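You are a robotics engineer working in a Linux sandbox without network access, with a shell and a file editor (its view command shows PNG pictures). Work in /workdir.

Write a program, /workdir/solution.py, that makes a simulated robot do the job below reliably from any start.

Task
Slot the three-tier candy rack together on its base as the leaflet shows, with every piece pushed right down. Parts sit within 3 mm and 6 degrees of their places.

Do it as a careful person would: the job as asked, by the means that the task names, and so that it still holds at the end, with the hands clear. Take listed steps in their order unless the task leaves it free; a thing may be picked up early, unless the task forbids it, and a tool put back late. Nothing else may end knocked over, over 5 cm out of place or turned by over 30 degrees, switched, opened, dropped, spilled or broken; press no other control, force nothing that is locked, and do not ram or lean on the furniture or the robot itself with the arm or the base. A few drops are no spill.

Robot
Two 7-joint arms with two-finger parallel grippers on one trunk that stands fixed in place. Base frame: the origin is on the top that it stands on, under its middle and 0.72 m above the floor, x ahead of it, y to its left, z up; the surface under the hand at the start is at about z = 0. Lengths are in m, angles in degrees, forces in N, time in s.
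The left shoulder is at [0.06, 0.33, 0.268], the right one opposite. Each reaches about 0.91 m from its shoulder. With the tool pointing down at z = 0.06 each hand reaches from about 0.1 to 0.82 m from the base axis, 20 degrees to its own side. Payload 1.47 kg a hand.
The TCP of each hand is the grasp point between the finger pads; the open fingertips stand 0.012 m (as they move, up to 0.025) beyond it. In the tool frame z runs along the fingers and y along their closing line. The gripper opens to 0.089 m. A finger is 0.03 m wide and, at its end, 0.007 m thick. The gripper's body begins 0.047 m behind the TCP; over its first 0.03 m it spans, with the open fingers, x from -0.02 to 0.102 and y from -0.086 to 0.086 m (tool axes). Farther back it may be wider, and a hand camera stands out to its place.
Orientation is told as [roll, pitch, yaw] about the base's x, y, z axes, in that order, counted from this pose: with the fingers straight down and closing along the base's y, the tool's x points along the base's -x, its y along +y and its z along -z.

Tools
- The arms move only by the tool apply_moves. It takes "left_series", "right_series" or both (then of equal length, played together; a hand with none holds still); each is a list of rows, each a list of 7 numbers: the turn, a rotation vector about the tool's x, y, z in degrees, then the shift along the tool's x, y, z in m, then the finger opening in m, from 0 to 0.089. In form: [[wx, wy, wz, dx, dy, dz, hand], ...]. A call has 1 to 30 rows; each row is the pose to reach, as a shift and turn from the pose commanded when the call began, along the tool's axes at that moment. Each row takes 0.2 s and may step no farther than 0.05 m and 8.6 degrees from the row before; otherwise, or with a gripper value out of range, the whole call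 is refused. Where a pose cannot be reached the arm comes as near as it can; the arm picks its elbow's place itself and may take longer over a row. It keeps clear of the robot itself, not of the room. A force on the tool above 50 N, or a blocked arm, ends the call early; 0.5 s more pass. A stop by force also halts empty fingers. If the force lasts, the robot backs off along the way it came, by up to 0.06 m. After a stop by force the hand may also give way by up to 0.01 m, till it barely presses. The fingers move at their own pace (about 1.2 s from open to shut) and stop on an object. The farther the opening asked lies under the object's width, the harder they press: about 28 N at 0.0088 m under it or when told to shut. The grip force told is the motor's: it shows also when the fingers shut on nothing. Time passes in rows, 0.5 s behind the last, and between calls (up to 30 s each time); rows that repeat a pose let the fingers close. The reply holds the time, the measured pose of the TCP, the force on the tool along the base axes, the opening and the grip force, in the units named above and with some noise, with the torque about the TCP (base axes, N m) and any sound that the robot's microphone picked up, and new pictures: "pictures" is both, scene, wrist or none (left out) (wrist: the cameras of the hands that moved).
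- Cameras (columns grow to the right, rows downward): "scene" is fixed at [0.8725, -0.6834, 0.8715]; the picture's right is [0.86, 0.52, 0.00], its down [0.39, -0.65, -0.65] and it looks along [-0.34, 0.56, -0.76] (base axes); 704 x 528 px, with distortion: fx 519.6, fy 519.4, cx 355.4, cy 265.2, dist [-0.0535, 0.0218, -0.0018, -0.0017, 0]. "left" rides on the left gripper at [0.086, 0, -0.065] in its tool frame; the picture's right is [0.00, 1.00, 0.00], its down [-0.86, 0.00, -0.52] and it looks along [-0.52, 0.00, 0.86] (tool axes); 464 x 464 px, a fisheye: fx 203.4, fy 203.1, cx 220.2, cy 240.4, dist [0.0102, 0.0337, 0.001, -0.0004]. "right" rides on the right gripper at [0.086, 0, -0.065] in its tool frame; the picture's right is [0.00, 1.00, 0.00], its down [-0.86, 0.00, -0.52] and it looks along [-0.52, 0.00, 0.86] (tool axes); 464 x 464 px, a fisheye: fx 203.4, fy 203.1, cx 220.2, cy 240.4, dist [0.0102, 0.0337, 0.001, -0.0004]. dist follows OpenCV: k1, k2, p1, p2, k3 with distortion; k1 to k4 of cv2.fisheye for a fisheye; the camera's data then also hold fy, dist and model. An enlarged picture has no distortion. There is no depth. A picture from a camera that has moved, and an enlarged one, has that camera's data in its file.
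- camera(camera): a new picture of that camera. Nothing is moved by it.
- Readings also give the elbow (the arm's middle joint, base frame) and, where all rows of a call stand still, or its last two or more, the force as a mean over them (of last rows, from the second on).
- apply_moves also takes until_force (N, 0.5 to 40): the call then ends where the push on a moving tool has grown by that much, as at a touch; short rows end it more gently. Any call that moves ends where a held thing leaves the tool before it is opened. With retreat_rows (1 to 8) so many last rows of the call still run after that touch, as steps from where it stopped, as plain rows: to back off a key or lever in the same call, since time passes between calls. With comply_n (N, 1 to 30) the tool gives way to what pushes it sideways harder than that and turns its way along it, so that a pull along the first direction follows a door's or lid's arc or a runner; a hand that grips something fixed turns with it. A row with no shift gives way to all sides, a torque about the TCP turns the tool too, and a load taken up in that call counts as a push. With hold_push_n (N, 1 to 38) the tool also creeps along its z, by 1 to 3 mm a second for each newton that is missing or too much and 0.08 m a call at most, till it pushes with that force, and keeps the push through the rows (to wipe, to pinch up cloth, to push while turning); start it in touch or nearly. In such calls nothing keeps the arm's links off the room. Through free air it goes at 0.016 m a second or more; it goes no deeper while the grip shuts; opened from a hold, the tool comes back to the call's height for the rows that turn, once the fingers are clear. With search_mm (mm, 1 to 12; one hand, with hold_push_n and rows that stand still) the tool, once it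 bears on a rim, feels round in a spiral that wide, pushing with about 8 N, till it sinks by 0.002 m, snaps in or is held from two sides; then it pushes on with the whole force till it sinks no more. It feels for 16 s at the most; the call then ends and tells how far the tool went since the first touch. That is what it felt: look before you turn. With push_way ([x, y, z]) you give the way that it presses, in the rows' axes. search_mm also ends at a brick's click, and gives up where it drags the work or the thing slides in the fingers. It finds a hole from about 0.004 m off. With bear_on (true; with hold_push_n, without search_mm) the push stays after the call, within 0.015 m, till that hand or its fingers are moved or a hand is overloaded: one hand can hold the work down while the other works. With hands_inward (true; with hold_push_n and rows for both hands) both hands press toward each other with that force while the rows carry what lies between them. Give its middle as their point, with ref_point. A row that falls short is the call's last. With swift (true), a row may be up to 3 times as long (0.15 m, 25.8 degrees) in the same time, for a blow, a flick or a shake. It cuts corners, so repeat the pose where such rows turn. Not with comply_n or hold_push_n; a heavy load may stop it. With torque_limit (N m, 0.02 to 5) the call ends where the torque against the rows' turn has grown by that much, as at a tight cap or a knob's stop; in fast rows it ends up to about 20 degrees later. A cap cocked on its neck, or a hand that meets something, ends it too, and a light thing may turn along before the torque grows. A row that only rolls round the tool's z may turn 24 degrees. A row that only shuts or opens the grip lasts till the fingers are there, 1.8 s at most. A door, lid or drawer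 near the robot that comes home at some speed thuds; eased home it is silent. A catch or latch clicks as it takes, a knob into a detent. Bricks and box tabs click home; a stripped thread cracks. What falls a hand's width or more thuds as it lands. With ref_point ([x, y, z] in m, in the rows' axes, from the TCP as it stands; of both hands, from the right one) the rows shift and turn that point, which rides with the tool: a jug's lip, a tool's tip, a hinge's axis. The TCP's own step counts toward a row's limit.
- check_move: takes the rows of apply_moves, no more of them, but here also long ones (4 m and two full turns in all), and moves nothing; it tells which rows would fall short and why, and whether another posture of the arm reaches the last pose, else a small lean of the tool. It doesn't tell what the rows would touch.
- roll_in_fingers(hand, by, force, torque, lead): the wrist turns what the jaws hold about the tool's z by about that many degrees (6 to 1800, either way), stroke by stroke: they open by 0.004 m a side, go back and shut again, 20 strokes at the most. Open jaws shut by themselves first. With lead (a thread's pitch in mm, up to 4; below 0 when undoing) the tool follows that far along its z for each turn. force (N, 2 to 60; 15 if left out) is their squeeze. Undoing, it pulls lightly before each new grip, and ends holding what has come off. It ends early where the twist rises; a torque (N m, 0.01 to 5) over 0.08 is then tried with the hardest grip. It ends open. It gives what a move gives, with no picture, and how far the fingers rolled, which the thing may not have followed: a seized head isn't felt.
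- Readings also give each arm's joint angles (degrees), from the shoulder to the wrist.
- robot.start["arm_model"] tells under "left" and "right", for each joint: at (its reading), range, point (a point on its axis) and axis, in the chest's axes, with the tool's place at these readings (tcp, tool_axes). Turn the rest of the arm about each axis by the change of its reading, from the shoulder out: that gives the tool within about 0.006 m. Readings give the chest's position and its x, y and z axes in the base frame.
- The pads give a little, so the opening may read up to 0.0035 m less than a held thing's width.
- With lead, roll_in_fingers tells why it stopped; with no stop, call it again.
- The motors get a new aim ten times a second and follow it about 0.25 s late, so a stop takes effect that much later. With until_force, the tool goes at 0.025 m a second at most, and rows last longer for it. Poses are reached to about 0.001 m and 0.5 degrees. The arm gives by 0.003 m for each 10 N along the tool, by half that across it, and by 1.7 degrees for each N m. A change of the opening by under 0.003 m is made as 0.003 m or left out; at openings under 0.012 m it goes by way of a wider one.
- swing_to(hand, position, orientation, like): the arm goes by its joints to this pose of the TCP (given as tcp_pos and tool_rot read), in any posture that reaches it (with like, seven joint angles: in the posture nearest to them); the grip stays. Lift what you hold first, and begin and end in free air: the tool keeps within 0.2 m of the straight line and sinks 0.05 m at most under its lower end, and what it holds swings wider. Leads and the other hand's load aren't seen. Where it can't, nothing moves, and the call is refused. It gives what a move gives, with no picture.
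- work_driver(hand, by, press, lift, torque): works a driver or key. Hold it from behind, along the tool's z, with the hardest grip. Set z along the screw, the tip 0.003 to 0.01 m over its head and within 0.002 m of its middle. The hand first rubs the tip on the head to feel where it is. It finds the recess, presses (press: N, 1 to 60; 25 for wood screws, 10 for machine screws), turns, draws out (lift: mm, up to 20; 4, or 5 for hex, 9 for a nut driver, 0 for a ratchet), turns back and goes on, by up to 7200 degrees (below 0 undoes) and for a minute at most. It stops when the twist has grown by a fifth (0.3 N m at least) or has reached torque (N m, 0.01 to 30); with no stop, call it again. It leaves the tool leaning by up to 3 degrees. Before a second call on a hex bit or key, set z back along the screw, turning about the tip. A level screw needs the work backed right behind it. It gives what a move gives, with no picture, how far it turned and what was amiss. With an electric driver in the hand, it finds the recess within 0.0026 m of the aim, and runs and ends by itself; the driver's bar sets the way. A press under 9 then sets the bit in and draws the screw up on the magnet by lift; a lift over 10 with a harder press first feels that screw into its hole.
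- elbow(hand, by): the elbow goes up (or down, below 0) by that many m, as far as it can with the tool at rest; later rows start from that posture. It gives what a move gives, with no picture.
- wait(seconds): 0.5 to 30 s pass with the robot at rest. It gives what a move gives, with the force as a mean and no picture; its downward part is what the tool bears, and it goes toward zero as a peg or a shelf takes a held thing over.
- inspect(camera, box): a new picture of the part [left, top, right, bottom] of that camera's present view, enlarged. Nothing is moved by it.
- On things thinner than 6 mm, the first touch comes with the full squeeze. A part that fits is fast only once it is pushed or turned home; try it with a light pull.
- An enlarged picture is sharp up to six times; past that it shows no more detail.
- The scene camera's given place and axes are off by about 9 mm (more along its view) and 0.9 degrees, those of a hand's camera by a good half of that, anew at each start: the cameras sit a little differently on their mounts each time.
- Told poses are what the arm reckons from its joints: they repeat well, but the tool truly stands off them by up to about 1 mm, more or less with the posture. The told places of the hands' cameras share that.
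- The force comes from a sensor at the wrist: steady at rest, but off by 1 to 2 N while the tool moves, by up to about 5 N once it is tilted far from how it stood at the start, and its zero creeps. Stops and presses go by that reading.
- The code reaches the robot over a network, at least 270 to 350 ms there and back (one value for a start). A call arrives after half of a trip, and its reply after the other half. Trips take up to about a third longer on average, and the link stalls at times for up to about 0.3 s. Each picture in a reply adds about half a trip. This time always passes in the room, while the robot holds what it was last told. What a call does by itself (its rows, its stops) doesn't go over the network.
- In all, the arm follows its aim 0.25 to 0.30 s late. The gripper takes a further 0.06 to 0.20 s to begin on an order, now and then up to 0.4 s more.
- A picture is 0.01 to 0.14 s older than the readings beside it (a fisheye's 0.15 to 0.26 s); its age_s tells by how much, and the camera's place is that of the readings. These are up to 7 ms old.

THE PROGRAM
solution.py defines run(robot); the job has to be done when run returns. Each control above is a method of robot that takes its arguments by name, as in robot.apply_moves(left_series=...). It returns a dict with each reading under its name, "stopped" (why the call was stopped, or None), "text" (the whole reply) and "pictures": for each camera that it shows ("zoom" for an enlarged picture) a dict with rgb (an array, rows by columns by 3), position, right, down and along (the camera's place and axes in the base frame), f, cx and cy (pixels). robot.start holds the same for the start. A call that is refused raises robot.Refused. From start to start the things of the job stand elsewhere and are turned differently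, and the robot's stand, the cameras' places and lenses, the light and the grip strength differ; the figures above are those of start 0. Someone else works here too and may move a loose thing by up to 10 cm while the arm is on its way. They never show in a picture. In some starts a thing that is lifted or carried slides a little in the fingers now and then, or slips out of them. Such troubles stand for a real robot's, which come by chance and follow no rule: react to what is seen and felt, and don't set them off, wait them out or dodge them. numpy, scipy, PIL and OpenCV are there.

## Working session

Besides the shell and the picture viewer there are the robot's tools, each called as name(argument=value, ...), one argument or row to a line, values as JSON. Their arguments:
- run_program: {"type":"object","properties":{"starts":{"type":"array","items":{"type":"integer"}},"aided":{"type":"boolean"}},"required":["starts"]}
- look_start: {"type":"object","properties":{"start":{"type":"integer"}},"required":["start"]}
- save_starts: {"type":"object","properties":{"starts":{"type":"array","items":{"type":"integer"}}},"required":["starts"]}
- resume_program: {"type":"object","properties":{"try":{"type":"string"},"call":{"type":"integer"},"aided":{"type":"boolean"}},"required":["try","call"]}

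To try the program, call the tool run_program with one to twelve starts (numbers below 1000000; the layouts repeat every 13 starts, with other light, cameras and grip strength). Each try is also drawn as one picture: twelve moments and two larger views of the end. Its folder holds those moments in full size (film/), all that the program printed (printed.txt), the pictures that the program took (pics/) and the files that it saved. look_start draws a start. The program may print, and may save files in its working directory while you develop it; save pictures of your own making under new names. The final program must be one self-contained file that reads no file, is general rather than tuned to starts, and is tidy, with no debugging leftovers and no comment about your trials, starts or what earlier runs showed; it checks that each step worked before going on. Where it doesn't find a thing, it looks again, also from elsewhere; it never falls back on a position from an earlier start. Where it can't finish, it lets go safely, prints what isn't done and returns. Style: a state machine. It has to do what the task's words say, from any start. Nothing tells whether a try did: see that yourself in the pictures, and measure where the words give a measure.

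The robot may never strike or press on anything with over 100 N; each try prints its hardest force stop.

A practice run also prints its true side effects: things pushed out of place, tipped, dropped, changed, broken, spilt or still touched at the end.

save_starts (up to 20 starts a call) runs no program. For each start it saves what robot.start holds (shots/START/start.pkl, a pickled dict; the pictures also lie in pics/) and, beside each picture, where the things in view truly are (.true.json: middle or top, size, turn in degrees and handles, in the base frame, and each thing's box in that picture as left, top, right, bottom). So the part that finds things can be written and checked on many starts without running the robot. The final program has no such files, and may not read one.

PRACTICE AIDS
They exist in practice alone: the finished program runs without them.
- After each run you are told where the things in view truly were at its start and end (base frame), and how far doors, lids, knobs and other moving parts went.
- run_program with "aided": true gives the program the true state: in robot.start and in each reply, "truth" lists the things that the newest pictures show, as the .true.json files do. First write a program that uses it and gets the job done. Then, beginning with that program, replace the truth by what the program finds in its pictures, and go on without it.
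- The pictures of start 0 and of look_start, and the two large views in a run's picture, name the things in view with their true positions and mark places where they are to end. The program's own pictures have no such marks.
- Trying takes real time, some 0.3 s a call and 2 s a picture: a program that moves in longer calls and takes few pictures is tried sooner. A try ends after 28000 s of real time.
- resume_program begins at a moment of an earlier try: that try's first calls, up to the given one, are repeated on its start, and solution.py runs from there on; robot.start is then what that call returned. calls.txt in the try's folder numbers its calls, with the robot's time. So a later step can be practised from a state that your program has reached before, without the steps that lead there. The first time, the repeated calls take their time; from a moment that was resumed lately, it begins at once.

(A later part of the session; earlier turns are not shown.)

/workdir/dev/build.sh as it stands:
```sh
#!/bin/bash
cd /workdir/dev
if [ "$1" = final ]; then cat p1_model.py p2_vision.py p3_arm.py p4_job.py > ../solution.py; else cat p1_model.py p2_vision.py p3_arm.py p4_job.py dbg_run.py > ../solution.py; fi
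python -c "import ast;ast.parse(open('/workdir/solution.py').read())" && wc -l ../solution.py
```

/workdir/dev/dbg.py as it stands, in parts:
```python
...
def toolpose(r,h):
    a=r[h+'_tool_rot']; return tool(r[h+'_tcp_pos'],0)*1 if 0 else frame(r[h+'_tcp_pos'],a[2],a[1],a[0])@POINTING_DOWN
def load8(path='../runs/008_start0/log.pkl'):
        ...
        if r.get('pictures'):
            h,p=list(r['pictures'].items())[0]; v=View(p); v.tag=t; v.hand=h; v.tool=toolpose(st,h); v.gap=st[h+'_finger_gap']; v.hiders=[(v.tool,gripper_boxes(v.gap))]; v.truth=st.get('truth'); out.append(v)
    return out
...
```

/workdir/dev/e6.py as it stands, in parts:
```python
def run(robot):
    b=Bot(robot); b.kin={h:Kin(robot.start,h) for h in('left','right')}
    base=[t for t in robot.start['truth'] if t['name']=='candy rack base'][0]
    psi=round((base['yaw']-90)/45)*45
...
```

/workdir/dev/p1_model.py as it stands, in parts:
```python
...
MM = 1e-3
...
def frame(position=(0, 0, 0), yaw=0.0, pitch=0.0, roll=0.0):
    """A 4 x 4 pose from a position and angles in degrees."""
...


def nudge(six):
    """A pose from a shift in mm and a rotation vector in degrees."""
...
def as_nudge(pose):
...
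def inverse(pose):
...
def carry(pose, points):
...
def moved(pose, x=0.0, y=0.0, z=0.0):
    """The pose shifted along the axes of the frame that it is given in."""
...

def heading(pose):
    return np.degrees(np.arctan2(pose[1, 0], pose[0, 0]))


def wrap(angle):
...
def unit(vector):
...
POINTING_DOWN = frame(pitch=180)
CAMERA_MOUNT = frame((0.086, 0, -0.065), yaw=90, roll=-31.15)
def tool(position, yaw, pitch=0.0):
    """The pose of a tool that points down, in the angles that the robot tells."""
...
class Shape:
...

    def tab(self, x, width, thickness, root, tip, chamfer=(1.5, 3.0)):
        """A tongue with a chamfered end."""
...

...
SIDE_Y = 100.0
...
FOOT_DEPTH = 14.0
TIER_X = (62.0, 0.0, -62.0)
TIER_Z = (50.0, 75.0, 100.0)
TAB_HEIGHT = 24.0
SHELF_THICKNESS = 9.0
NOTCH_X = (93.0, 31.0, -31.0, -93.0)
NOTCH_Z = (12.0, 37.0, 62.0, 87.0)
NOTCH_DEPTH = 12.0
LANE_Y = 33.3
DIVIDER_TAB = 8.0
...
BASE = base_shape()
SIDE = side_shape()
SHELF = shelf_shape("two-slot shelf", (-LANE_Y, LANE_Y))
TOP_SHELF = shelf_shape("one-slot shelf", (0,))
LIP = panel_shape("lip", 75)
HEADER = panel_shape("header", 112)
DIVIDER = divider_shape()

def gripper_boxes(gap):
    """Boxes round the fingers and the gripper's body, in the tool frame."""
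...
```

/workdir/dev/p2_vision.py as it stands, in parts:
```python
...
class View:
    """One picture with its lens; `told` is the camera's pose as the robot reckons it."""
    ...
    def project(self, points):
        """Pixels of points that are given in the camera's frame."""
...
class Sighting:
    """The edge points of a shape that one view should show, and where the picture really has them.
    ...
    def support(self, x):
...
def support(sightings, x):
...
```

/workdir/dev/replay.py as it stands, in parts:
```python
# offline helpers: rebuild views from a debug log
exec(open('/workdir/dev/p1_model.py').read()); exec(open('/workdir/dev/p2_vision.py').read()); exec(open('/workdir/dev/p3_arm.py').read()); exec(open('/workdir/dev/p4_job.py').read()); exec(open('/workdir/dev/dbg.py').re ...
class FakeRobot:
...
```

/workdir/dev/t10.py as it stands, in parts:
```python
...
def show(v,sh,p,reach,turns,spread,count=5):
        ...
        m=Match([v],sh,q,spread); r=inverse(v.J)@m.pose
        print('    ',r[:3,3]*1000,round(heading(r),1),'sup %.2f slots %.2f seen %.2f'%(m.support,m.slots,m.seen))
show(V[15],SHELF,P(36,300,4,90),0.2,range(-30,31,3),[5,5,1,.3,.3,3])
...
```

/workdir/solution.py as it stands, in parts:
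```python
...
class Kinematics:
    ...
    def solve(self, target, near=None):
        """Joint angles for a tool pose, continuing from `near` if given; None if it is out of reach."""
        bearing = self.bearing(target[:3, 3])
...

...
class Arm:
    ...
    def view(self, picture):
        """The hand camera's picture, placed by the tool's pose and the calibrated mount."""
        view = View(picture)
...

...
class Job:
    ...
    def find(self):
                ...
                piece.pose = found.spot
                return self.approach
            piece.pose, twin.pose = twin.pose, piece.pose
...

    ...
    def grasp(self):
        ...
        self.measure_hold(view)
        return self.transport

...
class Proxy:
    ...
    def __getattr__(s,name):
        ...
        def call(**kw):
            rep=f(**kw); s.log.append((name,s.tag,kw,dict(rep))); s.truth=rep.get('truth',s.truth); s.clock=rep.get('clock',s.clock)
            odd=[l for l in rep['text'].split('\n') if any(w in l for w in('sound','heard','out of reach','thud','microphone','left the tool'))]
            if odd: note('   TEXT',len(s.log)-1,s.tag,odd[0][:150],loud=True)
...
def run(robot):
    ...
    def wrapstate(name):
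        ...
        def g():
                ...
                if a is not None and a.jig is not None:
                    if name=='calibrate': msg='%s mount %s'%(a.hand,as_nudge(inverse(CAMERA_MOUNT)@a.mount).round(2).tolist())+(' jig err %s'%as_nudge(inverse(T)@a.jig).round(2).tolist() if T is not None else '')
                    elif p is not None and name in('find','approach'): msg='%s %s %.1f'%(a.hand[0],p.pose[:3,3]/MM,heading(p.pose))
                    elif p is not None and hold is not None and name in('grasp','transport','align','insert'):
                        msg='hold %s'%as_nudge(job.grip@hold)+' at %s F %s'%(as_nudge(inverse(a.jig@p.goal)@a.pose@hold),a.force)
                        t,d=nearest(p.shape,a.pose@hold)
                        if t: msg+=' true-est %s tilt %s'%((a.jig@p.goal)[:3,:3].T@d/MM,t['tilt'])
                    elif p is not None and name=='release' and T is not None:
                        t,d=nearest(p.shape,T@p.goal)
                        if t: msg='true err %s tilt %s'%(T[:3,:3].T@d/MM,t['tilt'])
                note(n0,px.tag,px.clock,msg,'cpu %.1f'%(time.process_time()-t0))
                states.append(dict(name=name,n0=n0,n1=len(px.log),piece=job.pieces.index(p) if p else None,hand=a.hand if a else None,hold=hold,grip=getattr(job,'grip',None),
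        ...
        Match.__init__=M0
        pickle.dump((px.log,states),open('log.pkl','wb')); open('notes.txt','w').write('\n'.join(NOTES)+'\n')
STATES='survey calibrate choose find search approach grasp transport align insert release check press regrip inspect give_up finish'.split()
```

View /tmp/m.png

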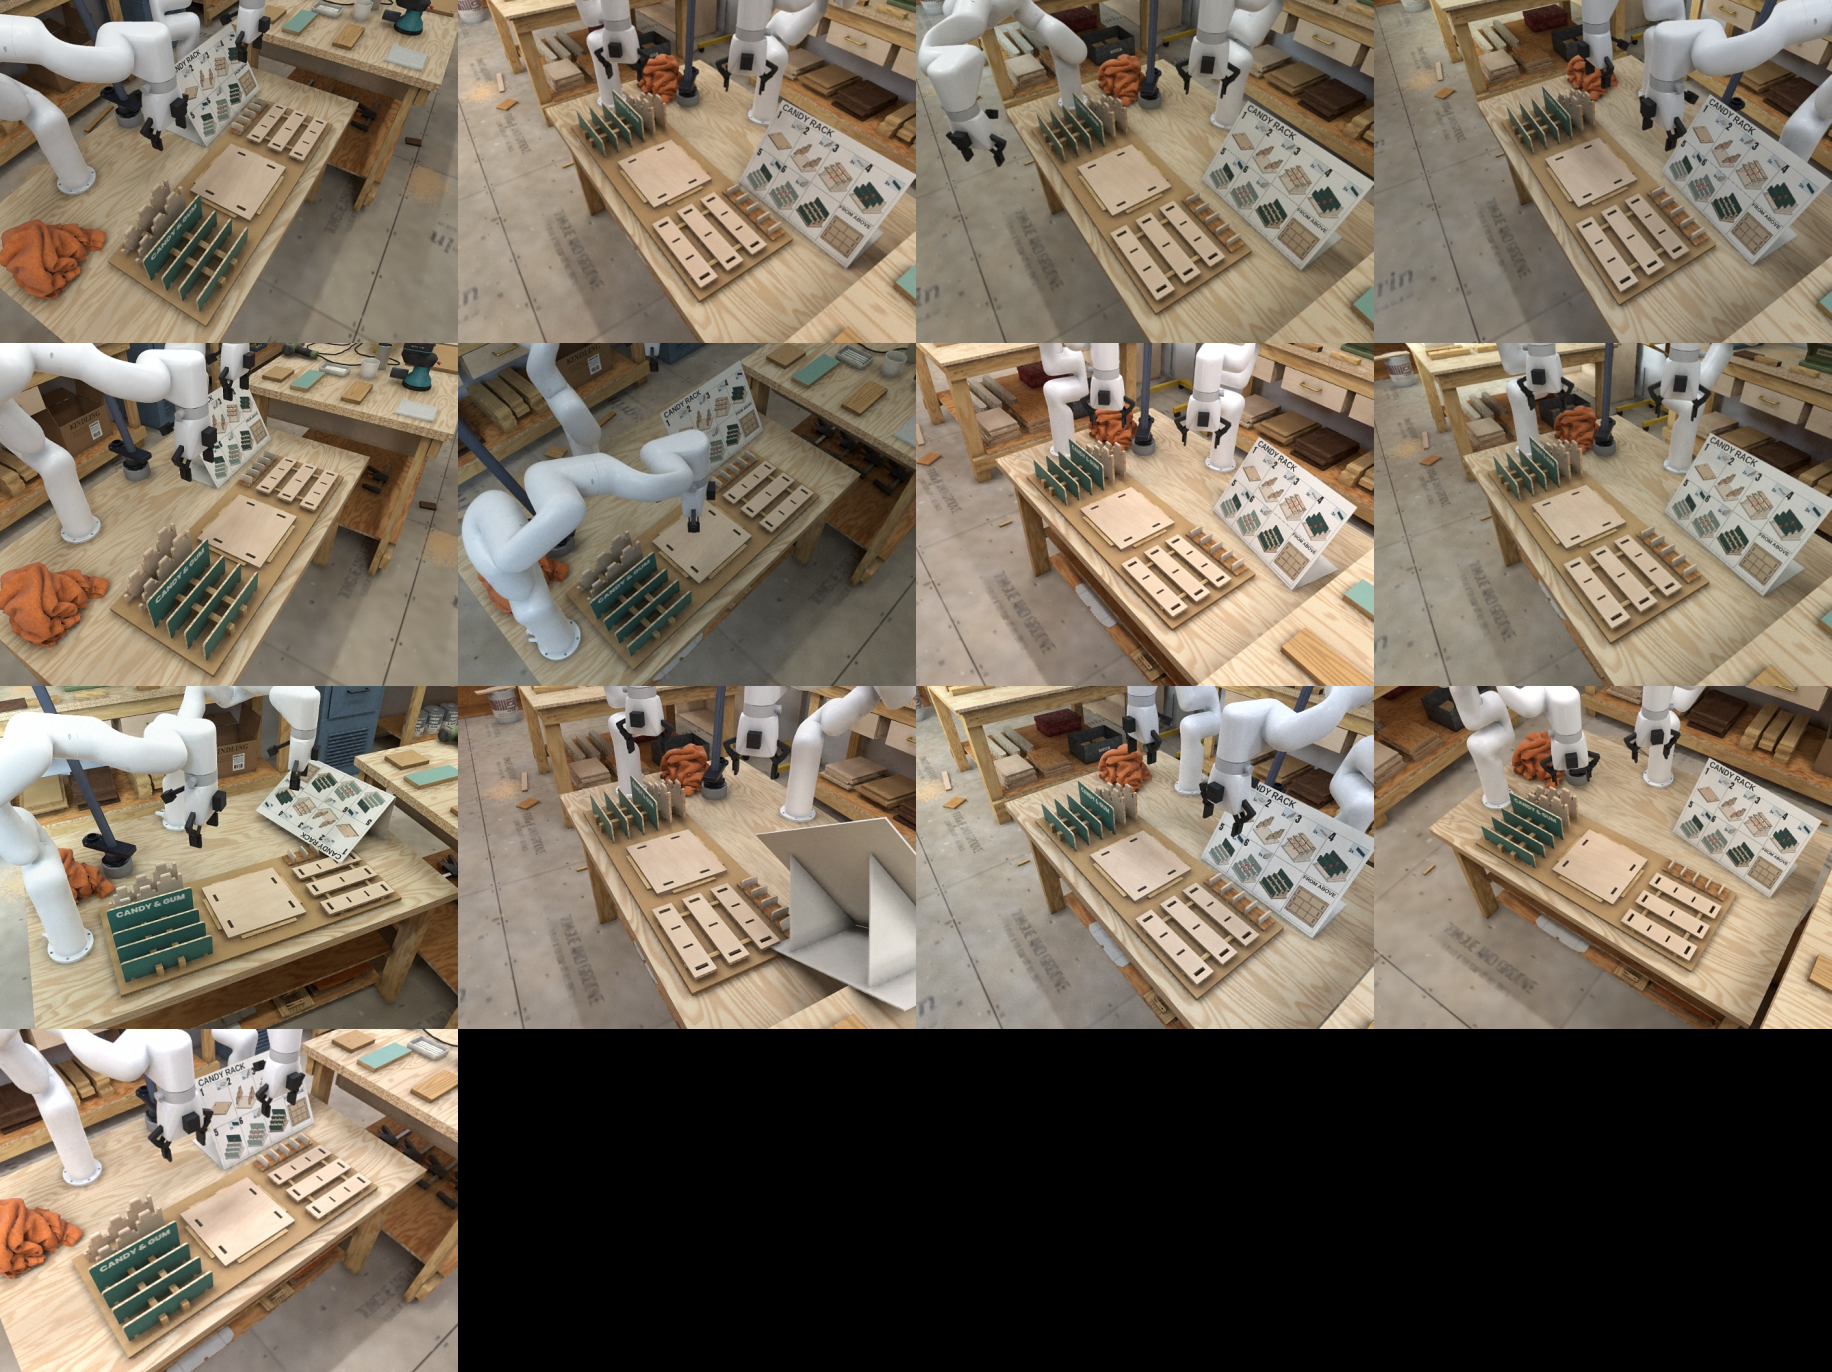

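```bash
cd /workdir/dev; mkdir -p old; cp p*.py dbg_run.py old/
python - <<'E'
import re
s=open('p1_model.py').read()
s=s.replace('''def gripper_boxes(gap):''','''WRIST_BOXES = np.array([((55, 120), (-25, 25), (-130, -50)), ((-52, 52), (-52, 52), (-380, -100))]).transpose(0, 2, 1) * MM


def gripper_boxes(gap):''')
s=s.replace("chamfer=(1.5, 3.0)","chamfer=(1.8, 3.0)")
open('p1_model.py','w').write(s)
E
cat > p3_arm.py <<'E'


# ---------------------------------------------------------------- cameras and arms

class Trouble(Exception):
    """Something that the present step cannot put right."""


def enlarge(robot, camera, view, points):
    """A new, enlarged picture round some points, from the camera that took `view` and has not moved since."""
    pixels = view.project(carry(inverse(view.pose), points))
    size = np.array(view.image.shape[1::-1])
    half = size / 2 * np.clip(((np.ptp(pixels, axis=0) + 12) / size).max(), 1 / 6, 1)
    middle = np.clip((pixels.min(0) + pixels.max(0)) / 2, half, size - half)
    reply = robot.inspect(camera=camera, box=[int(v) for v in (*middle - half, *middle + half)])
    close = View(reply["pictures"]["zoom"])
    turn = inverse(view.told) @ close.told
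    turn[:3, 3] = 0
    close.pose, close.hiders = view.pose @ turn, list(view.hiders)
    return close


class Kinematics:
    """One arm's chain, to choose postures with the elbow up and the joints well inside their ranges."""

    FREE_JOINTS = [0, 1, 3, 4, 5, 6]

    def __init__(self, start, hand, origin):
        model = start["arm_model"][hand]
        chest = np.eye(4)
        chest[:3, :3], chest[:3, 3] = np.transpose(start["chest axes"]), start["chest position"]
        chest = inverse(origin) @ chest
        self.ahead = heading(chest)
        self.zero = np.array(model["at"], float)
        self.points = carry(chest, model["point"])
        self.axes = np.array([unit(chest[:3, :3] @ axis) for axis in model["axis"]])
        self.tip = frame(carry(chest, model["tcp"]))
        self.tip[:3, :3] = Rotation.from_matrix(chest[:3, :3] @ np.transpose(model["tool_axes"])).as_matrix()
        self.shoulder = self.points[0]
        self.sense = np.sign(self.axes[0, 2])

    def forward(self, joints):
        pose, points, axes = np.eye(4), [], []
        for point, axis, angle in zip(self.points, self.axes, joints - self.zero):
            points.append(carry(pose, point))
            axes.append(pose[:3, :3] @ axis)
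            turn = nudge([0, 0, 0, *axis * angle])
            turn[:3, 3] = point - turn[:3, :3] @ point
            pose = pose @ turn
        return pose @ self.tip, np.array(points), np.array(axes)

    def bearing(self, position):
        return np.degrees(np.arctan2(*(position - self.shoulder)[1::-1]))

    def solve(self, target, near=None):
        """Joint angles for a tool pose, continuing from `near` if given; None if it is out of reach."""
        bearing = self.bearing(target[:3, 3])
        first, last = self.sense * wrap(bearing - self.ahead), self.sense * wrap(bearing - heading(target))
        joints = np.array([first, 10, 0, 110, 0, 60, last] if near is None else near, float)
        for _ in range(40):
            pose, points, axes = self.forward(joints)
            turn = Rotation.from_matrix(target[:3, :3] @ pose[:3, :3].T).as_rotvec()
            miss = np.r_[target[:3, 3] - pose[:3, 3], 0.3 * turn]
            if np.linalg.norm(miss) < 1e-4:
                return joints if near is not None else wrap(joints)
            slopes = np.vstack([np.cross(axes, pose[:3, 3] - points).T, 0.3 * axes.T])[:, self.FREE_JOINTS]
            step = np.linalg.solve(slopes.T @ slopes + 1e-5 * np.eye(6), slopes.T @ miss)
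            joints[self.FREE_JOINTS] += np.degrees(step * min(1, 0.4 / np.abs(step).max()))
        return None

    def strain(self, poses):
        """How awkward a run of tool poses is; infinite where the arm cannot follow it."""
        joints, worst = None, 0.0
        for pose in poses:
            joints = self.solve(pose, joints)
            if joints is None or not 30 < joints[3] < 174 or abs(joints[6]) > 165 or abs(joints[4]) > 150:
                return np.inf
            excess = np.array([abs(joints[6]) - 135, joints[3] - 155, 55 - joints[3]])
            worst = max(worst, np.sum(np.maximum(excess / 10, 0) ** 2))
        return worst


def between(a, b, part):
    """The pose that lies this part of the way from a to b, with the origin on the straight line."""
    return a @ nudge(part * as_nudge(inverse(a) @ b))


class Arm:
    """One arm: its readings, the pose last commanded (`aim`) and its camera's mount.

    Poses are given in the jig's frame; `origin` is where this arm reckons that frame to be.
    """

    def __init__(self, robot, hand):
        self.robot, self.hand = robot, hand
        self.origin, self.mount = np.eye(4), CAMERA_MOUNT
        self.chain = Kinematics(robot.start, hand, self.origin)
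        self.read(robot.start)
        self.aim, self.opening = self.pose, min(self.gap, 0.089)
        self.calibrated = self.parked = False

    def rebase(self, jig):
        """Go on in the frame that has this pose in the present one."""
        self.origin = self.origin @ jig
        self.aim, self.pose = inverse(jig) @ self.aim, inverse(jig) @ self.pose
        self.chain = Kinematics(self.robot.start, self.hand, self.origin)

    def read(self, reply):
        roll, pitch, yaw = reply[self.hand + "_tool_rot"]
        self.pose = inverse(self.origin) @ frame(reply[self.hand + "_tcp_pos"], yaw, pitch, roll) @ POINTING_DOWN
        self.force = reply[self.hand + "_force"] @ self.origin[:3, :3]
        self.gap, self.squeeze = reply[self.hand + "_finger_gap"], reply[self.hand + "_gripper_force"]
        self.stopped = reply.get("stopped")
        self.reply = reply

    def move(self, *legs, opening=None, look=False, **guards):
        """Go through legs of (pose, metres a row). With `look`, come to rest and return the camera's view."""
        self.parked = False
        self.opening = self.opening if opening is None else opening
        poses = [self.aim]
        for pose, step in legs:
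            start, change = poses[-1], as_nudge(inverse(poses[-1]) @ pose)
            count = int(np.ceil(max(np.linalg.norm(change[:3]) * MM / step, np.linalg.norm(change[3:]) / 8, 0.01)))
            poses += [between(start, pose, (k + 1) / count) for k in range(count)]
        poses = poses[1:] + poses[-1:] * (2 * look if legs else 1)
        while poses:
            part, poses = poses[:30], poses[30:]
            changes = [as_nudge(inverse(self.aim) @ pose) for pose in part]
            rows = [[*map(float, c[3:]), *map(float, c[:3] * MM), float(self.opening)] for c in changes]
            self.read(self.robot.apply_moves(**{self.hand + "_series": rows}, **guards,
                                             pictures="wrist" if look and not poses else "none"))
            miss = as_nudge(inverse(part[-1]) @ self.pose)
            astray = np.linalg.norm(miss[:3]) > 8 or np.linalg.norm(miss[3:]) > 4
            self.aim = self.pose if self.stopped or astray or "comply_n" in guards else part[-1]
            if self.stopped:
                return self.move(look=True) if look else None
            if astray and not guards:
                raise Trouble(f"the {self.hand} arm cannot follow its path")
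        return self.view(self.reply["pictures"][self.hand]) if look else None

    def swing(self, pose):
        """Go to a pose by the joints, into a posture with the elbow up."""
        joints = self.chain.solve(pose)
        if joints is None:
            raise Trouble(f"a pose is out of the {self.hand} arm's reach")
        told = self.origin @ pose @ POINTING_DOWN
        angles = Rotation.from_matrix(told[:3, :3]).as_euler("xyz", degrees=True)
        self.parked = False
        self.read(self.robot.swing_to(hand=self.hand, position=told[:3, 3].tolist(),
                                      orientation=angles.tolist(), like=joints.tolist()))
        self.aim = self.pose if self.stopped else pose
        if self.stopped:
            raise Trouble(f"the {self.hand} arm met something on its way")

    def rise(self, height):
        if self.aim[2, 3] < height - 0.005:
            self.move((self.within_reach(at_height(self.aim, height)), 0.045))

    def within_reach(self, pose):
        """The pose, drawn towards the shoulder as far as the arm needs."""
        inward = unit((self.chain.shoulder - pose[:3, 3]) * [1, 1, 0])
        for distance in np.arange(0, 0.2, 0.01):
            candidate = moved(pose, *inward * distance)
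            joints = self.chain.solve(candidate)
            if joints is not None and joints[3] > 38:
                return candidate
        return pose

    def view(self, picture):
        """The hand camera's picture, placed by the tool's pose and the calibrated mount."""
        view = View(picture)
        view.tool = inverse(self.origin) @ view.told @ inverse(CAMERA_MOUNT)
        view.tool[:3, 3] = self.pose[:3, 3]
        view.pose = view.tool @ self.mount
        view.hiders = [(view.tool, gripper_boxes(self.gap))]
        return view

    def bulk(self):
        """The hand as something that hides things from other cameras."""
        return self.pose, np.concatenate([gripper_boxes(self.gap), WRIST_BOXES])
E
python - <<'E'
s=open('/workdir/dev/p1_model.py').read()
s=s.replace('''def heading(pose):''','''def at_height(pose, height):
    return moved(pose, z=height - pose[2, 3])


def heading(pose):''')
open('/workdir/dev/p1_model.py','w').write(s)
E
cat > p4_job.py <<'E'


# ---------------------------------------------------------------- the kit on its jig

def spot(x, y, z, yaw=0.0):
    """A pose in the jig's frame from millimetres."""
    return frame(np.array([x, y, z]) * MM, yaw)


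class Kind:
    """How one kind of piece is stored, gripped and entered. Lengths are in mm."""

    def __init__(self, stock, width, opening, grip_height, entry, tilts=(0,), reversible=True):
        self.stock = stock
        self.width, self.opening = width * MM, opening * MM
        self.entry, self.reversible = entry * MM, reversible
        self.grips = [(tool(np.array([-1.2 * tilt * way, 0, grip_height + 0.2 * tilt]) * MM, yaw, tilt), tilt / 10)
                      for yaw, way in ((180, 1), (0, -1)) for tilt in tilts]


class Piece:
    """A piece of the rack: where it belongs and where it was last seen, both in the jig's frame."""

    def __init__(self, name, kind, shape, goal, passes=None):
        self.name, self.kind, self.shape, self.goal, self.passes = name, kind, shape, goal, passes
        self.pose = None
        self.done = False
        self.tries = 0


def kit():
    """The pieces in the leaflet's order, and the places where the jig keeps them."""
    sides = Kind([spot(x, -300, -1, -90) for x in (-130, -78)], 9, 25, 85, FOOT_DEPTH, reversible=False)
    shelves = Kind([spot(x, 300, 4, 90) for x in (-49, 36, 121)], 55, 70, 5, TAB_HEIGHT, tilts=(0, 10, 20))
    lips = Kind([spot(x, -300, -15, 90) for x in (130, 78, 26)], 6, 22, 85, NOTCH_DEPTH)
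    header = Kind([spot(-26, -300, -15, 90)], 6, 22, 108, NOTCH_DEPTH)
    dividers = Kind([spot(-130, 208 + 46 * k, -5) for k in range(5)], 6, 22, 30, DIVIDER_TAB)
    tops = [z + SHELF_THICKNESS for z in TIER_Z]
    pieces = [Piece(name, sides, SIDE, spot(0, y, 0)) for name, y in (("left side", SIDE_Y), ("right side", -SIDE_Y))]
    pieces += [Piece(f"shelf {k + 1}", shelves, shape, spot(TIER_X[k], 0, tops[k], 90))
               for k, shape in enumerate((SHELF, SHELF, TOP_SHELF))]
    pieces += [Piece(f"lip {k + 1}", lips, LIP, spot(NOTCH_X[k], 0, NOTCH_Z[k] - NOTCH_DEPTH, 90), (tops[k], 1))
               for k in range(3)]
    pieces += [Piece("header", header, HEADER, spot(NOTCH_X[3], 0, NOTCH_Z[3] - NOTCH_DEPTH, 90), (tops[2], -1))]
    lanes = [(0, -LANE_Y), (0, LANE_Y), (1, -LANE_Y), (1, LANE_Y), (2, 0)]
    pieces += [Piece(f"divider {k + 1}", dividers, DIVIDER, spot(TIER_X[tier], y, tops[tier]))
               for k, (tier, y) in enumerate(lanes)]
    for kind in (sides, shelves, lips, header, dividers):
        for piece, pose in zip([p for p in pieces if p.kind is kind], kind.stock):
            piece.pose = pose
    return pieces


# ---------------------------------------------------------------- the job

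HALF_TURN = frame(yaw=180)
TRAVEL_HEIGHT = 0.25
PARK_HEIGHT = 0.33
LOOK_RISE = 0.07
STANDING = (3, 3, 1, 0.5, 0.5, 2)


def top_of(shape, pose):
    return carry(pose, shape.points)[:, 2].max()


def bottom_of(shape, pose):
    return carry(pose, shape.boxes.reshape(-1, 3))[:, 2].min() - 3 * MM


class Job:
    """The state machine: each state does one step, checks it and returns the state to go on with."""

    def __init__(self, robot):
        self.robot = robot
        self.arms = [Arm(robot, hand) for hand in ("right", "left")]
        self.scene = View(robot.start["pictures"]["scene"])
        self.pieces = kit()
        self.piece = self.arm = self.grip = None
        self.slip, self.drift = np.zeros(6), np.eye(4)

    def run(self):
        state = self.survey
        while state is not None:
            try:
                state = state()
            except (Trouble, self.robot.Refused) as trouble:
                print(f"Stopped: {trouble}")
                state = self.give_up if state not in (self.give_up, self.finish) else None
        missing = [piece.name for piece in self.pieces if not piece.done]
        print("Not done: " + ", ".join(missing) if missing else "The rack is assembled.")

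    # ------------------------------------------------------------ helpers

    @property
    def hold(self):
        """The held piece's pose in the tool's frame."""
        return nudge(self.slip) @ inverse(self.grip)

    def park(self, arm):
        if not arm.parked:
            bearing = arm.chain.ahead + (35 if arm.hand == "left" else -35)
            arm.rise(PARK_HEIGHT)
            place = carry(frame(arm.chain.shoulder * [1, 1, 0], bearing), (0.38, 0, PARK_HEIGHT))
            arm.swing(tool(place, bearing + 180))
            arm.parked = True

    def take_over(self, arm):
        """Make this the working arm, with the other one out of its way."""
        for other in self.arms:
            if other is not arm:
                self.park(other)
        self.arm = arm

    def overlook(self, points):
        """An enlarged picture of these points from the scene camera."""
        view = enlarge(self.robot, "scene", self.scene, points)
        view.hiders = [arm.bulk() for arm in self.arms]
        return view

    def others(self, piece):
        """The pieces that can hide this one."""
        return [(np.eye(4), BASE.boxes)] + [(p.pose, p.shape.boxes) for p in self.pieces if p is not piece]

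    def match(self, views, pose, spread=STANDING, **options):
        return Match(views, self.piece.shape, pose, spread, self.others(self.piece), **options)

    def carry_height(self, piece):
        """The tool's height at which the held piece clears everything between it and its place."""
        start, end = piece.pose[:2, 3], piece.goal[:2, 3]
        way = start + np.linspace(0, 1, 20)[:, None] * (end - start)
        near = [p for p in self.pieces if p is not piece and np.linalg.norm(way - p.pose[:2, 3], axis=1).min() < 0.25]
        top = max([0.03] + [top_of(p.shape, p.pose) for p in near])
        return top + 0.025 + (piece.goal @ inverse(self.hold))[2, 3] - bottom_of(piece.shape, piece.goal)

    def plan(self, piece):
        """Choose the arm, the grip and the way round that strain the joints least."""
        options = []
        goals = (piece.goal, piece.goal @ HALF_TURN)[:1 + piece.kind.reversible]
        for arm, goal, (grip, cost) in itertools.product(self.arms, goals, piece.kind.grips):
            turn = abs(wrap(heading(goal) - heading(piece.pose)))
            if (goal @ grip)[0, 0] < -0.5:
                cost += 1 if piece.shape is SIDE else np.inf
            start, end = piece.pose @ grip, goal @ grip
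            high = moved(end, z=0.1)
            cost += arm.chain.strain([moved(start, z=LOOK_RISE), start, between(start, high, 0.5), high, end])
            cost += 14 * np.linalg.norm((start[:3, 3] - arm.chain.shoulder)[:2]) + turn / 90 + 0.5 * (arm is not self.arm)
            options.append((cost + 0.1 * (grip is not self.grip), arm, grip, goal))
        cost, arm, self.grip, piece.goal = min(options, key=lambda option: option[0])
        if cost == np.inf:
            raise Trouble(f"the {piece.name} is out of reach")
        return arm

    def holding(self):
        return abs(self.arm.gap - self.piece.kind.width) < 0.0035 and self.arm.squeeze > 8

    def measure(self, wrist):
        """Measure how the piece sits in the fingers (`slip`) and how the arm is off against the rack (`drift`)."""
        piece, grip, mount = self.piece, inverse(self.grip), self.arm.mount
        pose = wrist.tool @ self.hold
        scene = self.overlook(carry(pose, piece.shape.points))
        others = self.others(piece)
        rack = [Sighting(wrist, shape, lambda x, place=place: inverse(wrist.tool @ nudge(x[6:]) @ mount) @ place,
                         others + [(pose, piece.shape.boxes)])
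                for shape, place in [(BASE, np.eye(4))] + [(p.shape, p.pose) for p in self.pieces if p.done]]
        held = [Sighting(wrist, piece.shape, lambda x: inverse(mount) @ nudge(x[:6]) @ grip, others),
                Sighting(scene, piece.shape,
                         lambda x: inverse(scene.pose) @ wrist.tool @ nudge(x[6:]) @ nudge(x[:6]) @ grip, others)]
        arm_spread, slip_spread = (1, 1, 1, 0.2, 0.2, 0.2), (5, 1, 5, 0.5, 5, 0.5)
        x, _ = fit(rack, np.r_[self.slip, np.zeros(6)], (0,) * 6 + arm_spread)
        x = best_on_grid(held, x, {0: (9, 1.5), 2: (9, 1.5), 4: (8, 1)}, 2.0)
        x = best_on_grid(held, x, {1: (2, 0.4), 5: (1, 0.33)}, 1.0)
        x = best_on_grid(held, x, {0: (2, 0.5), 2: (2, 0.5), 4: (1, 0.33)}, 1.0)
        x, errors = fit(rack + held, x, slip_spread + arm_spread, (3, 2, 1.5, 1.5), np.zeros(12))
        self.slip, self.drift = x[:6], wrist.tool @ nudge(x[6:]) @ inverse(wrist.tool)
        self.last = (rack, held, x, errors)
        return support(held, x)

    def tool_for(self, x=0.0, z=0.0):
        """The tool's pose that holds the piece this far from its place."""
        return inverse(self.drift) @ moved(self.piece.goal, x=x, z=z) @ inverse(self.hold)

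    def lift_above_seat(self):
        return (self.drift @ self.arm.pose @ self.hold)[2, 3] - self.piece.goal[2, 3]

    def retry(self, state, reason):
        self.piece.tries += 1
        print(f"{self.piece.name}: {reason}")
        if self.piece.tries > 4:
            raise Trouble(f"the {self.piece.name} would not go into place")
        return state

    # ------------------------------------------------------------ states

    def survey(self):
        """Find the base, first in the pictures at hand and then from above the table."""
        pictures = self.robot.start["pictures"]
        views = [arm.view(pictures[arm.hand]) for arm in self.arms] + [self.scene]
        lookouts = [(arm, x) for x in (0.35, 0.5) for arm in self.arms]
        while views or lookouts:
            if views:
                view = views.pop(0)
            else:
                arm, x = lookouts.pop(0)
                self.take_over(arm)
                arm.rise(PARK_HEIGHT)
                arm.swing(tool((x, arm.chain.shoulder[1] / 3, PARK_HEIGHT), 180))
                view = arm.move(look=True)
            guesses = scan(view, BASE, frame((0.5, 0, 0.03)), 0.4, range(0, 360, 4), cell=3 * MM)
            best = max((Match([view], BASE, pose, (10, 10, 15, 1, 1, 3)) for pose in guesses),
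                       key=lambda found: found.support + found.slots)
            if best.support > 0.87 and best.slots > 0.87 and best.seen > 0.8:
                for arm in self.arms:
                    arm.rebase(frame(best.pose[:3, 3], heading(best.pose)))
                return self.calibrate
        raise Trouble("the base is not to be seen")

    def calibrate(self):
        """Look at the bare base from five poses to learn one hand camera's mount and the base's exact pose."""
        arm = next(arm for arm in self.arms if not arm.calibrated)
        self.take_over(arm)
        centre = frame(yaw=arm.chain.bearing(np.zeros(3)))
        poses = [arm.within_reach(centre @ tool(position, 180 + turn, tilt)) for position, turn, tilt in (
            ((-0.04, -0.15, 0.24), -45, 0), ((0, 0, 0.14), -90, 0), ((-0.09, 0, 0.14), 0, 20),
            ((0, 0, 0.14), 90, 0), ((-0.04, 0.15, 0.24), 45, 0))]
        arm.rise(PARK_HEIGHT)
        arm.swing(moved(poses[0], z=0.03))
        views = [arm.move((pose, 0.04), opening=0.025, look=True) for pose in poses]
        guesses = scan(views[1], BASE, np.eye(4), 0.05, [*range(-4, 5, 2), *range(176, 185, 2)], count=2)
        quality, mount, jig = max((hand_eye(views, guess) for guess in guesses), key=lambda result: result[0])
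        if quality < 0.85:
            raise Trouble("the base cannot be measured")
        arm.mount, arm.calibrated = mount, True
        for other in self.arms:
            if other is arm or not other.calibrated:
                other.rebase(jig)
        return self.register if all(arm.calibrated for arm in self.arms) else self.calibrate

    def register(self):
        """Find the base in the scene camera's enlarged picture, which places that camera in the jig's frame."""
        for arm in self.arms:
            self.park(arm)
        self.scene.pose = inverse(self.arms[0].origin) @ self.scene.told
        view = self.overlook(BASE.points * 1.2)
        found = max((Match([view], BASE, guess, (10, 10, 20, 1.5, 1.5, 2), self.others(None)[1:], reaches=(12, 8, 4, 2, 1.5))
                     for guess in scan(view, BASE, np.eye(4), 0.08, range(-3, 4), count=3)),
                    key=lambda found: found.support + found.slots)
        if found.support < 0.5:
            raise Trouble("the scene camera does not show the base")
        self.scene.pose = inverse(found.pose) @ self.scene.pose
        return self.choose

    def choose(self):
        self.piece = next((piece for piece in self.pieces if not piece.done), None)
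        return self.find if self.piece else self.finish

    def find(self):
        """Look down on where the piece should be and pick it out among those of its kind."""
        piece = self.piece
        self.take_over(self.plan(piece))
        arm = self.arm
        arm.rise(TRAVEL_HEIGHT)
        arm.swing(arm.within_reach(at_height(piece.pose @ self.grip, TRAVEL_HEIGHT)))
        overview = arm.move(opening=piece.kind.opening, look=True)
        for twin in [p for p in self.pieces if p.kind is piece.kind and not p.done]:
            piece.pose, twin.pose = twin.pose, piece.pose
            found = self.match([overview], piece.pose)
            if self.convincing(found):
                piece.pose = found.pose
                return self.approach
            piece.pose, twin.pose = twin.pose, piece.pose
        return self.retry(self.find, "not seen")

    def convincing(self, found):
        if found.shape in (SHELF, TOP_SHELF):
            return found.support > 0.75 and found.slots > 0.85
        return found.support > 0.4

    def approach(self):
        """Come close above the piece and measure it again."""
        piece, arm = self.piece, self.arm
        if self.plan(piece) is not arm:
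            return self.find
        above = moved(piece.pose @ self.grip, z=LOOK_RISE)
        if abs(wrap(heading(above) - heading(arm.aim))) > 60:
            return self.find
        view = arm.move((arm.within_reach(at_height(above, arm.aim[2, 3])), 0.04), (above, 0.04), look=True)
        found = self.match([view], piece.pose, (3, 3, 0.5, 0.2, 0.2, 2))
        if not self.convincing(found):
            return self.retry(self.find, "not where it was")
        piece.pose = frame(found.pose[:3, 3], heading(found.pose))
        return self.grasp

    def grasp(self):
        """Lower the open fingers round the piece, shut them and check that they hold it."""
        piece, arm = self.piece, self.arm
        target = piece.pose @ self.grip
        above = moved(target, z=LOOK_RISE)
        arm.move((moved(target, z=0.05), 0.01), (target, 0.005), until_force=7)
        if arm.stopped:
            arm.move((at_height(arm.aim, above[2, 3]), 0.02))
            return self.retry(self.find, "the fingers met something")
        arm.move(opening=max(0.0, piece.kind.width - 0.015))
        if not self.holding():
            arm.move(opening=piece.kind.opening)
            arm.move((above, 0.02))
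            return self.retry(self.find, "the fingers missed it")
        self.slip, self.drift = np.zeros(6), np.eye(4)
        return self.transport

    def transport(self):
        """Lift the piece out and carry it over its place."""
        piece, arm = self.piece, self.arm
        height = self.carry_height(piece)
        up = arm.within_reach(at_height(arm.aim, height))
        view = arm.move((moved(arm.aim, z=0.04), 0.013), (up, 0.03), (up, 0.03),
                        (at_height(self.tool_for(), height), 0.035), look=True)
        if not self.holding():
            raise Trouble(f"the {piece.name} slipped out of the fingers")
        self.measure(view)
        return self.align

    def align(self):
        """Hold the piece just above its slots and measure it there until it is in line."""
        piece, arm = self.piece, self.arm
        aside, lift = 0.0, piece.kind.entry
        if piece.passes:
            aside, lift = 2 * MM * piece.passes[1], piece.passes[0] * MM - piece.goal[2, 3]
        for _ in range(4):
            hover = self.tool_for(aside, lift + 0.01)
            level = at_height(hover, max(hover[2, 3], arm.aim[2, 3]))
            view = arm.move((level, 0.01), (between(level, hover, 0.8), 0.025), (hover, 0.01), look=True)
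            if not self.holding():
                raise Trouble(f"the {piece.name} slipped out of the fingers")
            self.measure(view)
            error = as_nudge(inverse(hover) @ self.tool_for(aside, lift + 0.01))
            if np.abs(error).max() < 1.5:
                break
        return self.insert

    def insert(self):
        """Lower the piece into its slots, giving way sideways, until it stands on its seat."""
        piece, arm = self.piece, self.arm
        aside, lift = 0.0, piece.kind.entry
        if piece.passes:
            aside, lift = 2 * MM * piece.passes[1], piece.passes[0] * MM - piece.goal[2, 3] - 0.004
            arm.move((self.tool_for(aside, lift + 0.012), 0.004), (self.tool_for(aside, lift), 0.004), until_force=6)
            aside = -0.3 * MM * piece.passes[1]
        else:
            lift += 0.006
        if not arm.stopped:
            arm.move((self.tool_for(aside, lift), 0.004))
            arm.move((self.tool_for(aside, -0.005), 0.0022), until_force=10, comply_n=1.5)
        lift = self.lift_above_seat()
        if lift > 0.0025:
            arm.move((moved(arm.aim, z=0.01), 0.005))
            return self.retry(self.align, f"it stops {lift / MM:.0f} mm above its seat")
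        return self.release

    def release(self):
        """Let go, draw back and check in the picture that the piece sits in its place."""
        piece, arm = self.piece, self.arm
        arm.move(opening=piece.kind.width + 0.012)
        arm.aim = arm.pose
        view = arm.move((moved(arm.aim, z=0.03), 0.015), (moved(arm.aim, z=LOOK_RISE), 0.03), look=True)
        found = self.match([view, self.overlook(carry(piece.goal, piece.shape.points))], piece.goal, (3, 3, 3, 1, 1, 1))
        piece.pose, piece.done = piece.goal, True
        return self.choose

    def give_up(self):
        return self.finish

    def finish(self):
        for arm in self.arms:
            self.park(arm)
        self.overlook(np.vstack([carry(p.goal, p.shape.points) for p in self.pieces]))


def run(robot):
    Job(robot).run()
E
cat >> p2_vision.py <<'E'


def hand_eye(views, guess):
    """The camera's mount and the base's pose that explain several views of the base, and how well they do."""
    close = views[1:-1]
    seen = [Match([view], BASE, guess, (10, 10, 15, 0.5, 0.5, 2), spans={0: (21, 3), 1: (21, 3), 2: (20, 5)}).pose
            for view in close]
    slopes = np.vstack([np.hstack([-view.pose[:3, :3], guess[:3, :3]]) for view in close])
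    offsets = np.concatenate([pose[:3, 3] - guess[:3, 3] for pose in seen]) / MM
    shifts = np.linalg.solve(slopes.T @ slopes + np.diag([0.1] * 3 + [0.001] * 3), slopes.T @ offsets)
    turn = np.mean([wrap(heading(pose) - heading(guess)) for pose in seen])
    sightings = [Sighting(view, BASE, lambda x, view=view: inverse(view.pose @ nudge(x[:6])) @ guess @ nudge(x[6:]))
                 for view in views]
    x, _ = fit(sightings, np.r_[shifts[:3], 0, 0, 0, shifts[3:], 0, 0, turn],
               (6, 6, 6, 0.7, 0.7, 0.7, 15, 15, 20, 0.1, 0.1, 3), (6, 4, 2.5, 1.5, 1.5), np.zeros(12))
    return support(sightings, x), CAMERA_MOUNT @ nudge(x[:6]), guess @ nudge(x[6:])
E
cat > dbg_run.py <<'E'


# ======== debugging wrapper (not part of the final program)
import pickle, time, traceback, sys
np.set_printoptions(precision=1,suppress=True,linewidth=200)
class Proxy:
    def __init__(s,robot):
        s._r=robot; s.Refused=robot.Refused; s.log=[]; s.truth=robot.start.get('truth'); s.clock=0; s.tag=''
        s.start={k:v for k,v in robot.start.items() if k!='truth'}; s.log.append(('start','',{},dict(robot.start)))
    def __getattr__(s,name):
        f=getattr(s._r,name)
        def call(**kw):
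            try: rep=f(**kw)
            except s.Refused as e: note('   REFUSED',name,s.tag,str(e)[:200],loud=True); raise
            s.log.append((name,s.tag,kw,dict(rep))); s.truth=rep.get('truth',s.truth); s.clock=rep.get('clock',s.clock)
            odd=[l for l in rep['text'].split('\n') if any(w in l for w in('sound','heard','out of reach','thud','microphone','left the tool','short by'))]
            if odd and name!='check_move': note('   TEXT',len(s.log)-1,s.tag,odd[0][:150],loud=True)
            if HOOK[0]: HOOK[0]()
            return {k:v for k,v in rep.items() if k!='truth'}
        return call
NOTES=[]; HOOK=[None]
def note(*a,loud=False):
    t=' '.join(str(x) for x in a); NOTES.append(t)
    if loud: print(t)
def true_jig(truth):
    b=[t for t in truth if t['name']=='candy rack base'][0]; psi=round((b['yaw']-90)/45)*45
    return frame((0.535,-0.055,0.029)) if psi==0 else frame((0.4812,0.0066,0.029),psi)
TNAME={'side':'side','two-slot shelf':'shelf','one-slot shelf':'shelf','lip':'lip','header':'header','divider':'divider'}
def centre_of(shape): return np.array({'side':(0,0,55),'lip':(0,0,37.5),'header':(0,0,56),'divider':(0,0,9)}.get(shape.name,(0,0,-4.5)))*MM
def run(robot):
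    px=Proxy(robot); job=Job(px); T=true_jig(px.truth) if px.truth else None; states=[]; known=[dict(t) for t in px.truth or []]; last=[None]; measures=[]
    def nearest(shape,pose):
        if T is None: return None,None
        c=carry(pose,centre_of(shape)); ts=[t for t in px.truth or [] if TNAME[shape.name] in t['name']]
        if not ts: return None,None
        t=min(ts,key=lambda t:np.linalg.norm(carry(inverse(T),t['centre'])-c)); return t,(carry(inverse(T),t['centre'])-c)
    def hook():
        if not px.truth: return
        p=job.piece; st=px.tag.split(' ')[0]
        if p is not None and st in('transport','align','insert'):
            rep=px.log[-1][3]; h=job.arm.hand
            if h+'_tcp_pos' in rep:
                tl=toolpose(rep,h); t,d=nearest(p.shape,inverse(T)@tl@job.hold)
                if t:
                    cur=np.r_[carry(inverse(tl),t['centre'])/MM,t['tilt']]
                    if last[0] is None or last[0][0] is not p: last[0]=(p,np.r_[carry(job.hold,centre_of(p.shape))/MM,0])
                    if (np.abs(cur-last[0][1])[:3].max()>2.6 or abs(cur[3]-last[0][1][3])>2.5): note('   SLIP',len(px.log)-1,px.tag,px.clock,last[0][1],'->',cur,'gap',rep[h+'_finger_gap'],loud=True); last[0]=(p,cur)
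        elif st in('find','approach','calibrate','survey','register','grasp'):
            last[0]=None
            for t in px.truth:
                ks=[k for k in known if k['name']==t['name']]; d=min([np.linalg.norm(np.array(k['centre'])-t['centre']) for k in ks] or [0])
                done=any(q.done and TNAME[q.shape.name] in t['name'] and np.linalg.norm(carry(T@q.goal,centre_of(q.shape))-t['centre'])<0.0025 for q in job.pieces)
                if d>0.003 and not done: note('   MOVED',len(px.log)-1,px.tag,px.clock,t['name'],'to jig',carry(inverse(T),t['centre'])/MM,round(t['yaw']-heading(T)),t['tilt'],'by',round(d*1000),loud=True)
                if d>0.003 or not ks: known.append(dict(t))
    HOOK[0]=hook
    def toolpose(r,h):
        a=r[h+'_tool_rot']; return frame(r[h+'_tcp_pos'],a[2],a[1],a[0])@POINTING_DOWN
    def snapshot():
        p,a=job.piece,job.arm
        return dict(piece=job.pieces.index(p) if p else None,hand=a.hand if a else None,slip=job.slip.copy(),drift=job.drift,grip=job.grip,scene=job.scene.pose,
                    poses=[q.pose for q in job.pieces],goals=[q.goal for q in job.pieces],done=[q.done for q in job.pieces],cal={x.hand:(x.mount,x.origin) for x in job.arms})
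    def wrapstate(name):
        f=getattr(job,name)
        def g():
            px.tag=name+' '+(job.piece.name if job.piece else ''); n0=len(px.log); t0=time.process_time()
            try: return f()
            finally:
                p,a=job.piece,job.arm; msg=''
                if a is not None:
                    if name=='calibrate': msg='%s mount %s'%(a.hand,as_nudge(inverse(CAMERA_MOUNT)@a.mount).round(2).tolist())+(' jig err %s'%as_nudge(inverse(T)@a.origin).round(2).tolist() if T is not None else '')
                    elif p is not None and name in('find','approach'): msg='%s %s %.1f grip %s'%(a.hand[0],p.pose[:3,3]/MM,heading(p.pose),[i for i,g in enumerate(p.kind.grips) if g[0] is job.grip])
                    elif p is not None and name in('grasp','transport','align','insert'):
                        msg='at %s F %s'%(as_nudge(inverse(p.goal)@job.drift@a.pose@job.hold),a.force)
                        t,d=nearest(p.shape,job.drift@a.pose@job.hold)
                        if t: msg+=' true-est %s tilt %s'%(p.goal[:3,:3].T@d/MM,t['tilt'])
                    elif p is not None and name=='release' and T is not None:
                        t,d=nearest(p.shape,p.goal)
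                        if t: msg='true err %s tilt %s'%(d/MM,t['tilt'])
                note(n0,px.tag,px.clock,msg,'cpu %.1f'%(time.process_time()-t0))
                states.append(dict(name=name,n0=n0,n1=len(px.log),**snapshot()))
        setattr(job,name,g)
    for n in STATES:
        if hasattr(job,n): wrapstate(n)
    m0=job.measure
    def measure(*a,**k):
        measures.append(dict(n=len(px.log)-1,**snapshot())); r=m0(*a,**k); rack,held,x,e=job.last
        note('      measure',len(px.log)-1,'slip',x[:6],'drift',x[6:],'err',e[:6],'sup',' '.join('%.2f/%d'%(s.support(x),len(s.points)) for s in held),'rack %.2f'%support(rack,x)); return r
    job.measure=measure
    M0=Match.__init__
    def minit(s,*a,**k):
        M0(s,*a,**k)
        if px.tag.split(' ')[0] not in('survey','calibrate','search'): note('      match',s.shape.name,s.change,'err',s.errors,'sup %.2f slots %.2f seen %.2f'%(s.support,s.slots,s.seen))
    Match.__init__=minit
    try: job.run()
    except Exception: traceback.print_exc(file=sys.stdout)
    finally:
        Match.__init__=M0
        pickle.dump((px.log,states,measures),open('log.pkl','wb')); open('notes.txt','w').write('\n'.join(NOTES)+'\n')
STATES='survey calibrate register choose find search approach grasp transport align insert release check press regrip inspect give_up finish'.split()
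E
./build.sh
cat > t11.py <<'E'
exec(open('replay.py').read())
for n,J in ((0,frame((0.535,-0.055,0.029))),(1,frame((0.4812,0.0066,0.029),-45))):
    job=Job(FakeRobot(pickle.load(open(f'../shots/{n}/start.pkl','rb'))))
    for a in job.arms: a.rebase(J)
    for p in job.pieces:
        job.piece=p; a=job.arm=job.plan(p); q=a.chain.solve(p.pose@job.grip); q2=a.chain.solve(p.goal@job.grip)
        print(p.name,a.hand,[i for i,g in enumerate(p.kind.grips) if g[0] is job.grip],round(heading(p.goal)),q.round(),q2.round(),'carry %.3f'%job.carry_height(p)); p.pose=p.goal; p.done=True
E
python t11.py
```

```text
1196 ../solution.py
left side right [0] 0 [ -4. -13.   0. 152.   0.  41.  86.] [38. 32.  0. 91.  0. 56. 38.] carry 0.247
right side right [0] 0 [ -4.  -3.   0. 141.   0.  42.  86.] [ 20.  15.   0. 118.   0.  47.  20.] carry 0.248
shelf 1 left [0] 90 [ 11.  13.   0. 136.  -0.  30. 101.] [ 36.  46.   0.  73.  -0.  62. 126.] carry 0.166
shelf 2 left [0] 90 [  9.  25.   0. 117.  -0.  37.  99.] [ 39.  33.   0.  89.  -0.  57. 129.] carry 0.166
shelf 3 left [0] 90 [ 8. 39.  0. 95. -0. 47. 98.] [ 43.  23.   0. 102.  -0.  56. 133.] carry 0.166
lip 1 right [0] 90 [ -2.  34.   0.  92.   0.  54. -92.] [ 26.  38.   0.  83.   0.  60. -64.] carry 0.237
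lip 2 right [0] 90 [ -3.  24.   0. 107.   0.  49. -93.] [ 29.  25.   0.  98.   0.  56. -61.] carry 0.237
lip 3 right [0] 90 [ -3.  16.   0. 120.   0.  45. -93.] [ 32.  14.   0. 111.   0.  56. -58.] carry 0.237
header right [0] 90 [ -3.   5.   0. 130.   0.  45. -93.] [ 36.   1.   0. 118.   0.  61. -54.] carry 0.261
divider 1 left [0] 0 [ 27.   4.   0. 146.  -0.  30.  27.] [38. 50.  0. 62. -0. 69. 38.] carry 0.251
divider 2 left [0] 0 [ 21.   1.   0. 150.  -0.  30.  21.] [33. 40.  0. 79. -0. 62. 33.] carry 0.251
divider 3 left [0] 0 [ 14.  -2.   0. 152.  -0.  29.  14.] [41. 36.  0. 80. -0. 63. 41.] carry 0.251
divider 4 left [0] 0 [  6.  -3.   0. 154.  -0.  29.   6.] [36. 28.  0. 94. -0. 58. 37.] carry 0.251
divider 5 left [0] 0 [ -1.  -3.   0. 154.  -0.  29.  -1.] [ 43.  21.   0. 100.  -0.  59.  43.] carry 0.251
left side left [0] 0 [ 75.   7.   0. 129.   0.  44. -60.] [ 27.  23.   0. 106.   0.  51. -18.] carry 0.247
right side left [0] 0 [ 72.  15.   0. 118.   0.  47. -63.] [ 48.  19.   0. 113.   0.  49.   3.] carry 0.248
shelf 1 left [0] 90 [ 7. 39.  0. 94.  0. 47. 52.] [38. 32.  0. 96.  0. 52. 83.] carry 0.166
shelf 2 left [0] 90 [12. 53.  0. 69.  0. 58. 57.] [ 38.  19.   0. 112.   0.  49.  83.] carry 0.166
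shelf 3 left [2] 90 [ 22.  62.   0.  55. -22.  56.  78.] [ 47.   6.   0. 125. -25.  53. 109.] carry 0.170
lip 1 right [0] 90 [  6. -20.   0. 161.   0.  39. -39.] [ 29.  24.   0. 105.  -0.  51. -16.] carry 0.237
lip 2 right [0] 90 [ 15. -27.   0. 166.   0.  41. -30.] [ 35.  19.   0. 107.  -0.  53. -10.] carry 0.237
lip 3 right [0] 90 [ 25. -33.   0. 170.   0.  43. -20.] [ 42.  16.   0. 107.  -0.  57.  -3.] carry 0.237
header right [0] 90 [ 37. -41.   0. 170.   0.  51.  -8.] [ 49.  13.   0. 103.  -0.  64.   4.] carry 0.261
divider 1 left [0] 0 [ 10.  18.   0. 125.   0.  37. -35.] [42. 29.  0. 96.  0. 55. -3.] carry 0.251
divider 2 left [0] 0 [  6.  22.   0. 119.   0.  39. -39.] [ 35.  31.   0.  94.   0.  56. -10.] carry 0.251
divider 3 left [0] 0 [  2.  27.   0. 111.   0.  42. -43.] [ 41.  16.   0. 111.   0.  53.  -4.] carry 0.251
divider 4 left [0] 0 [ -1.  32.   0. 103.   0.  45. -46.] [ 34.  18.   0. 109.   0.  53. -11.] carry 0.251
divider 5 left [0] 0 [ -4.  38.   0.  93.   0.  49. -49.] [ 37.   4.   0. 123.   0.  53.  -8.] carry 0.251
```

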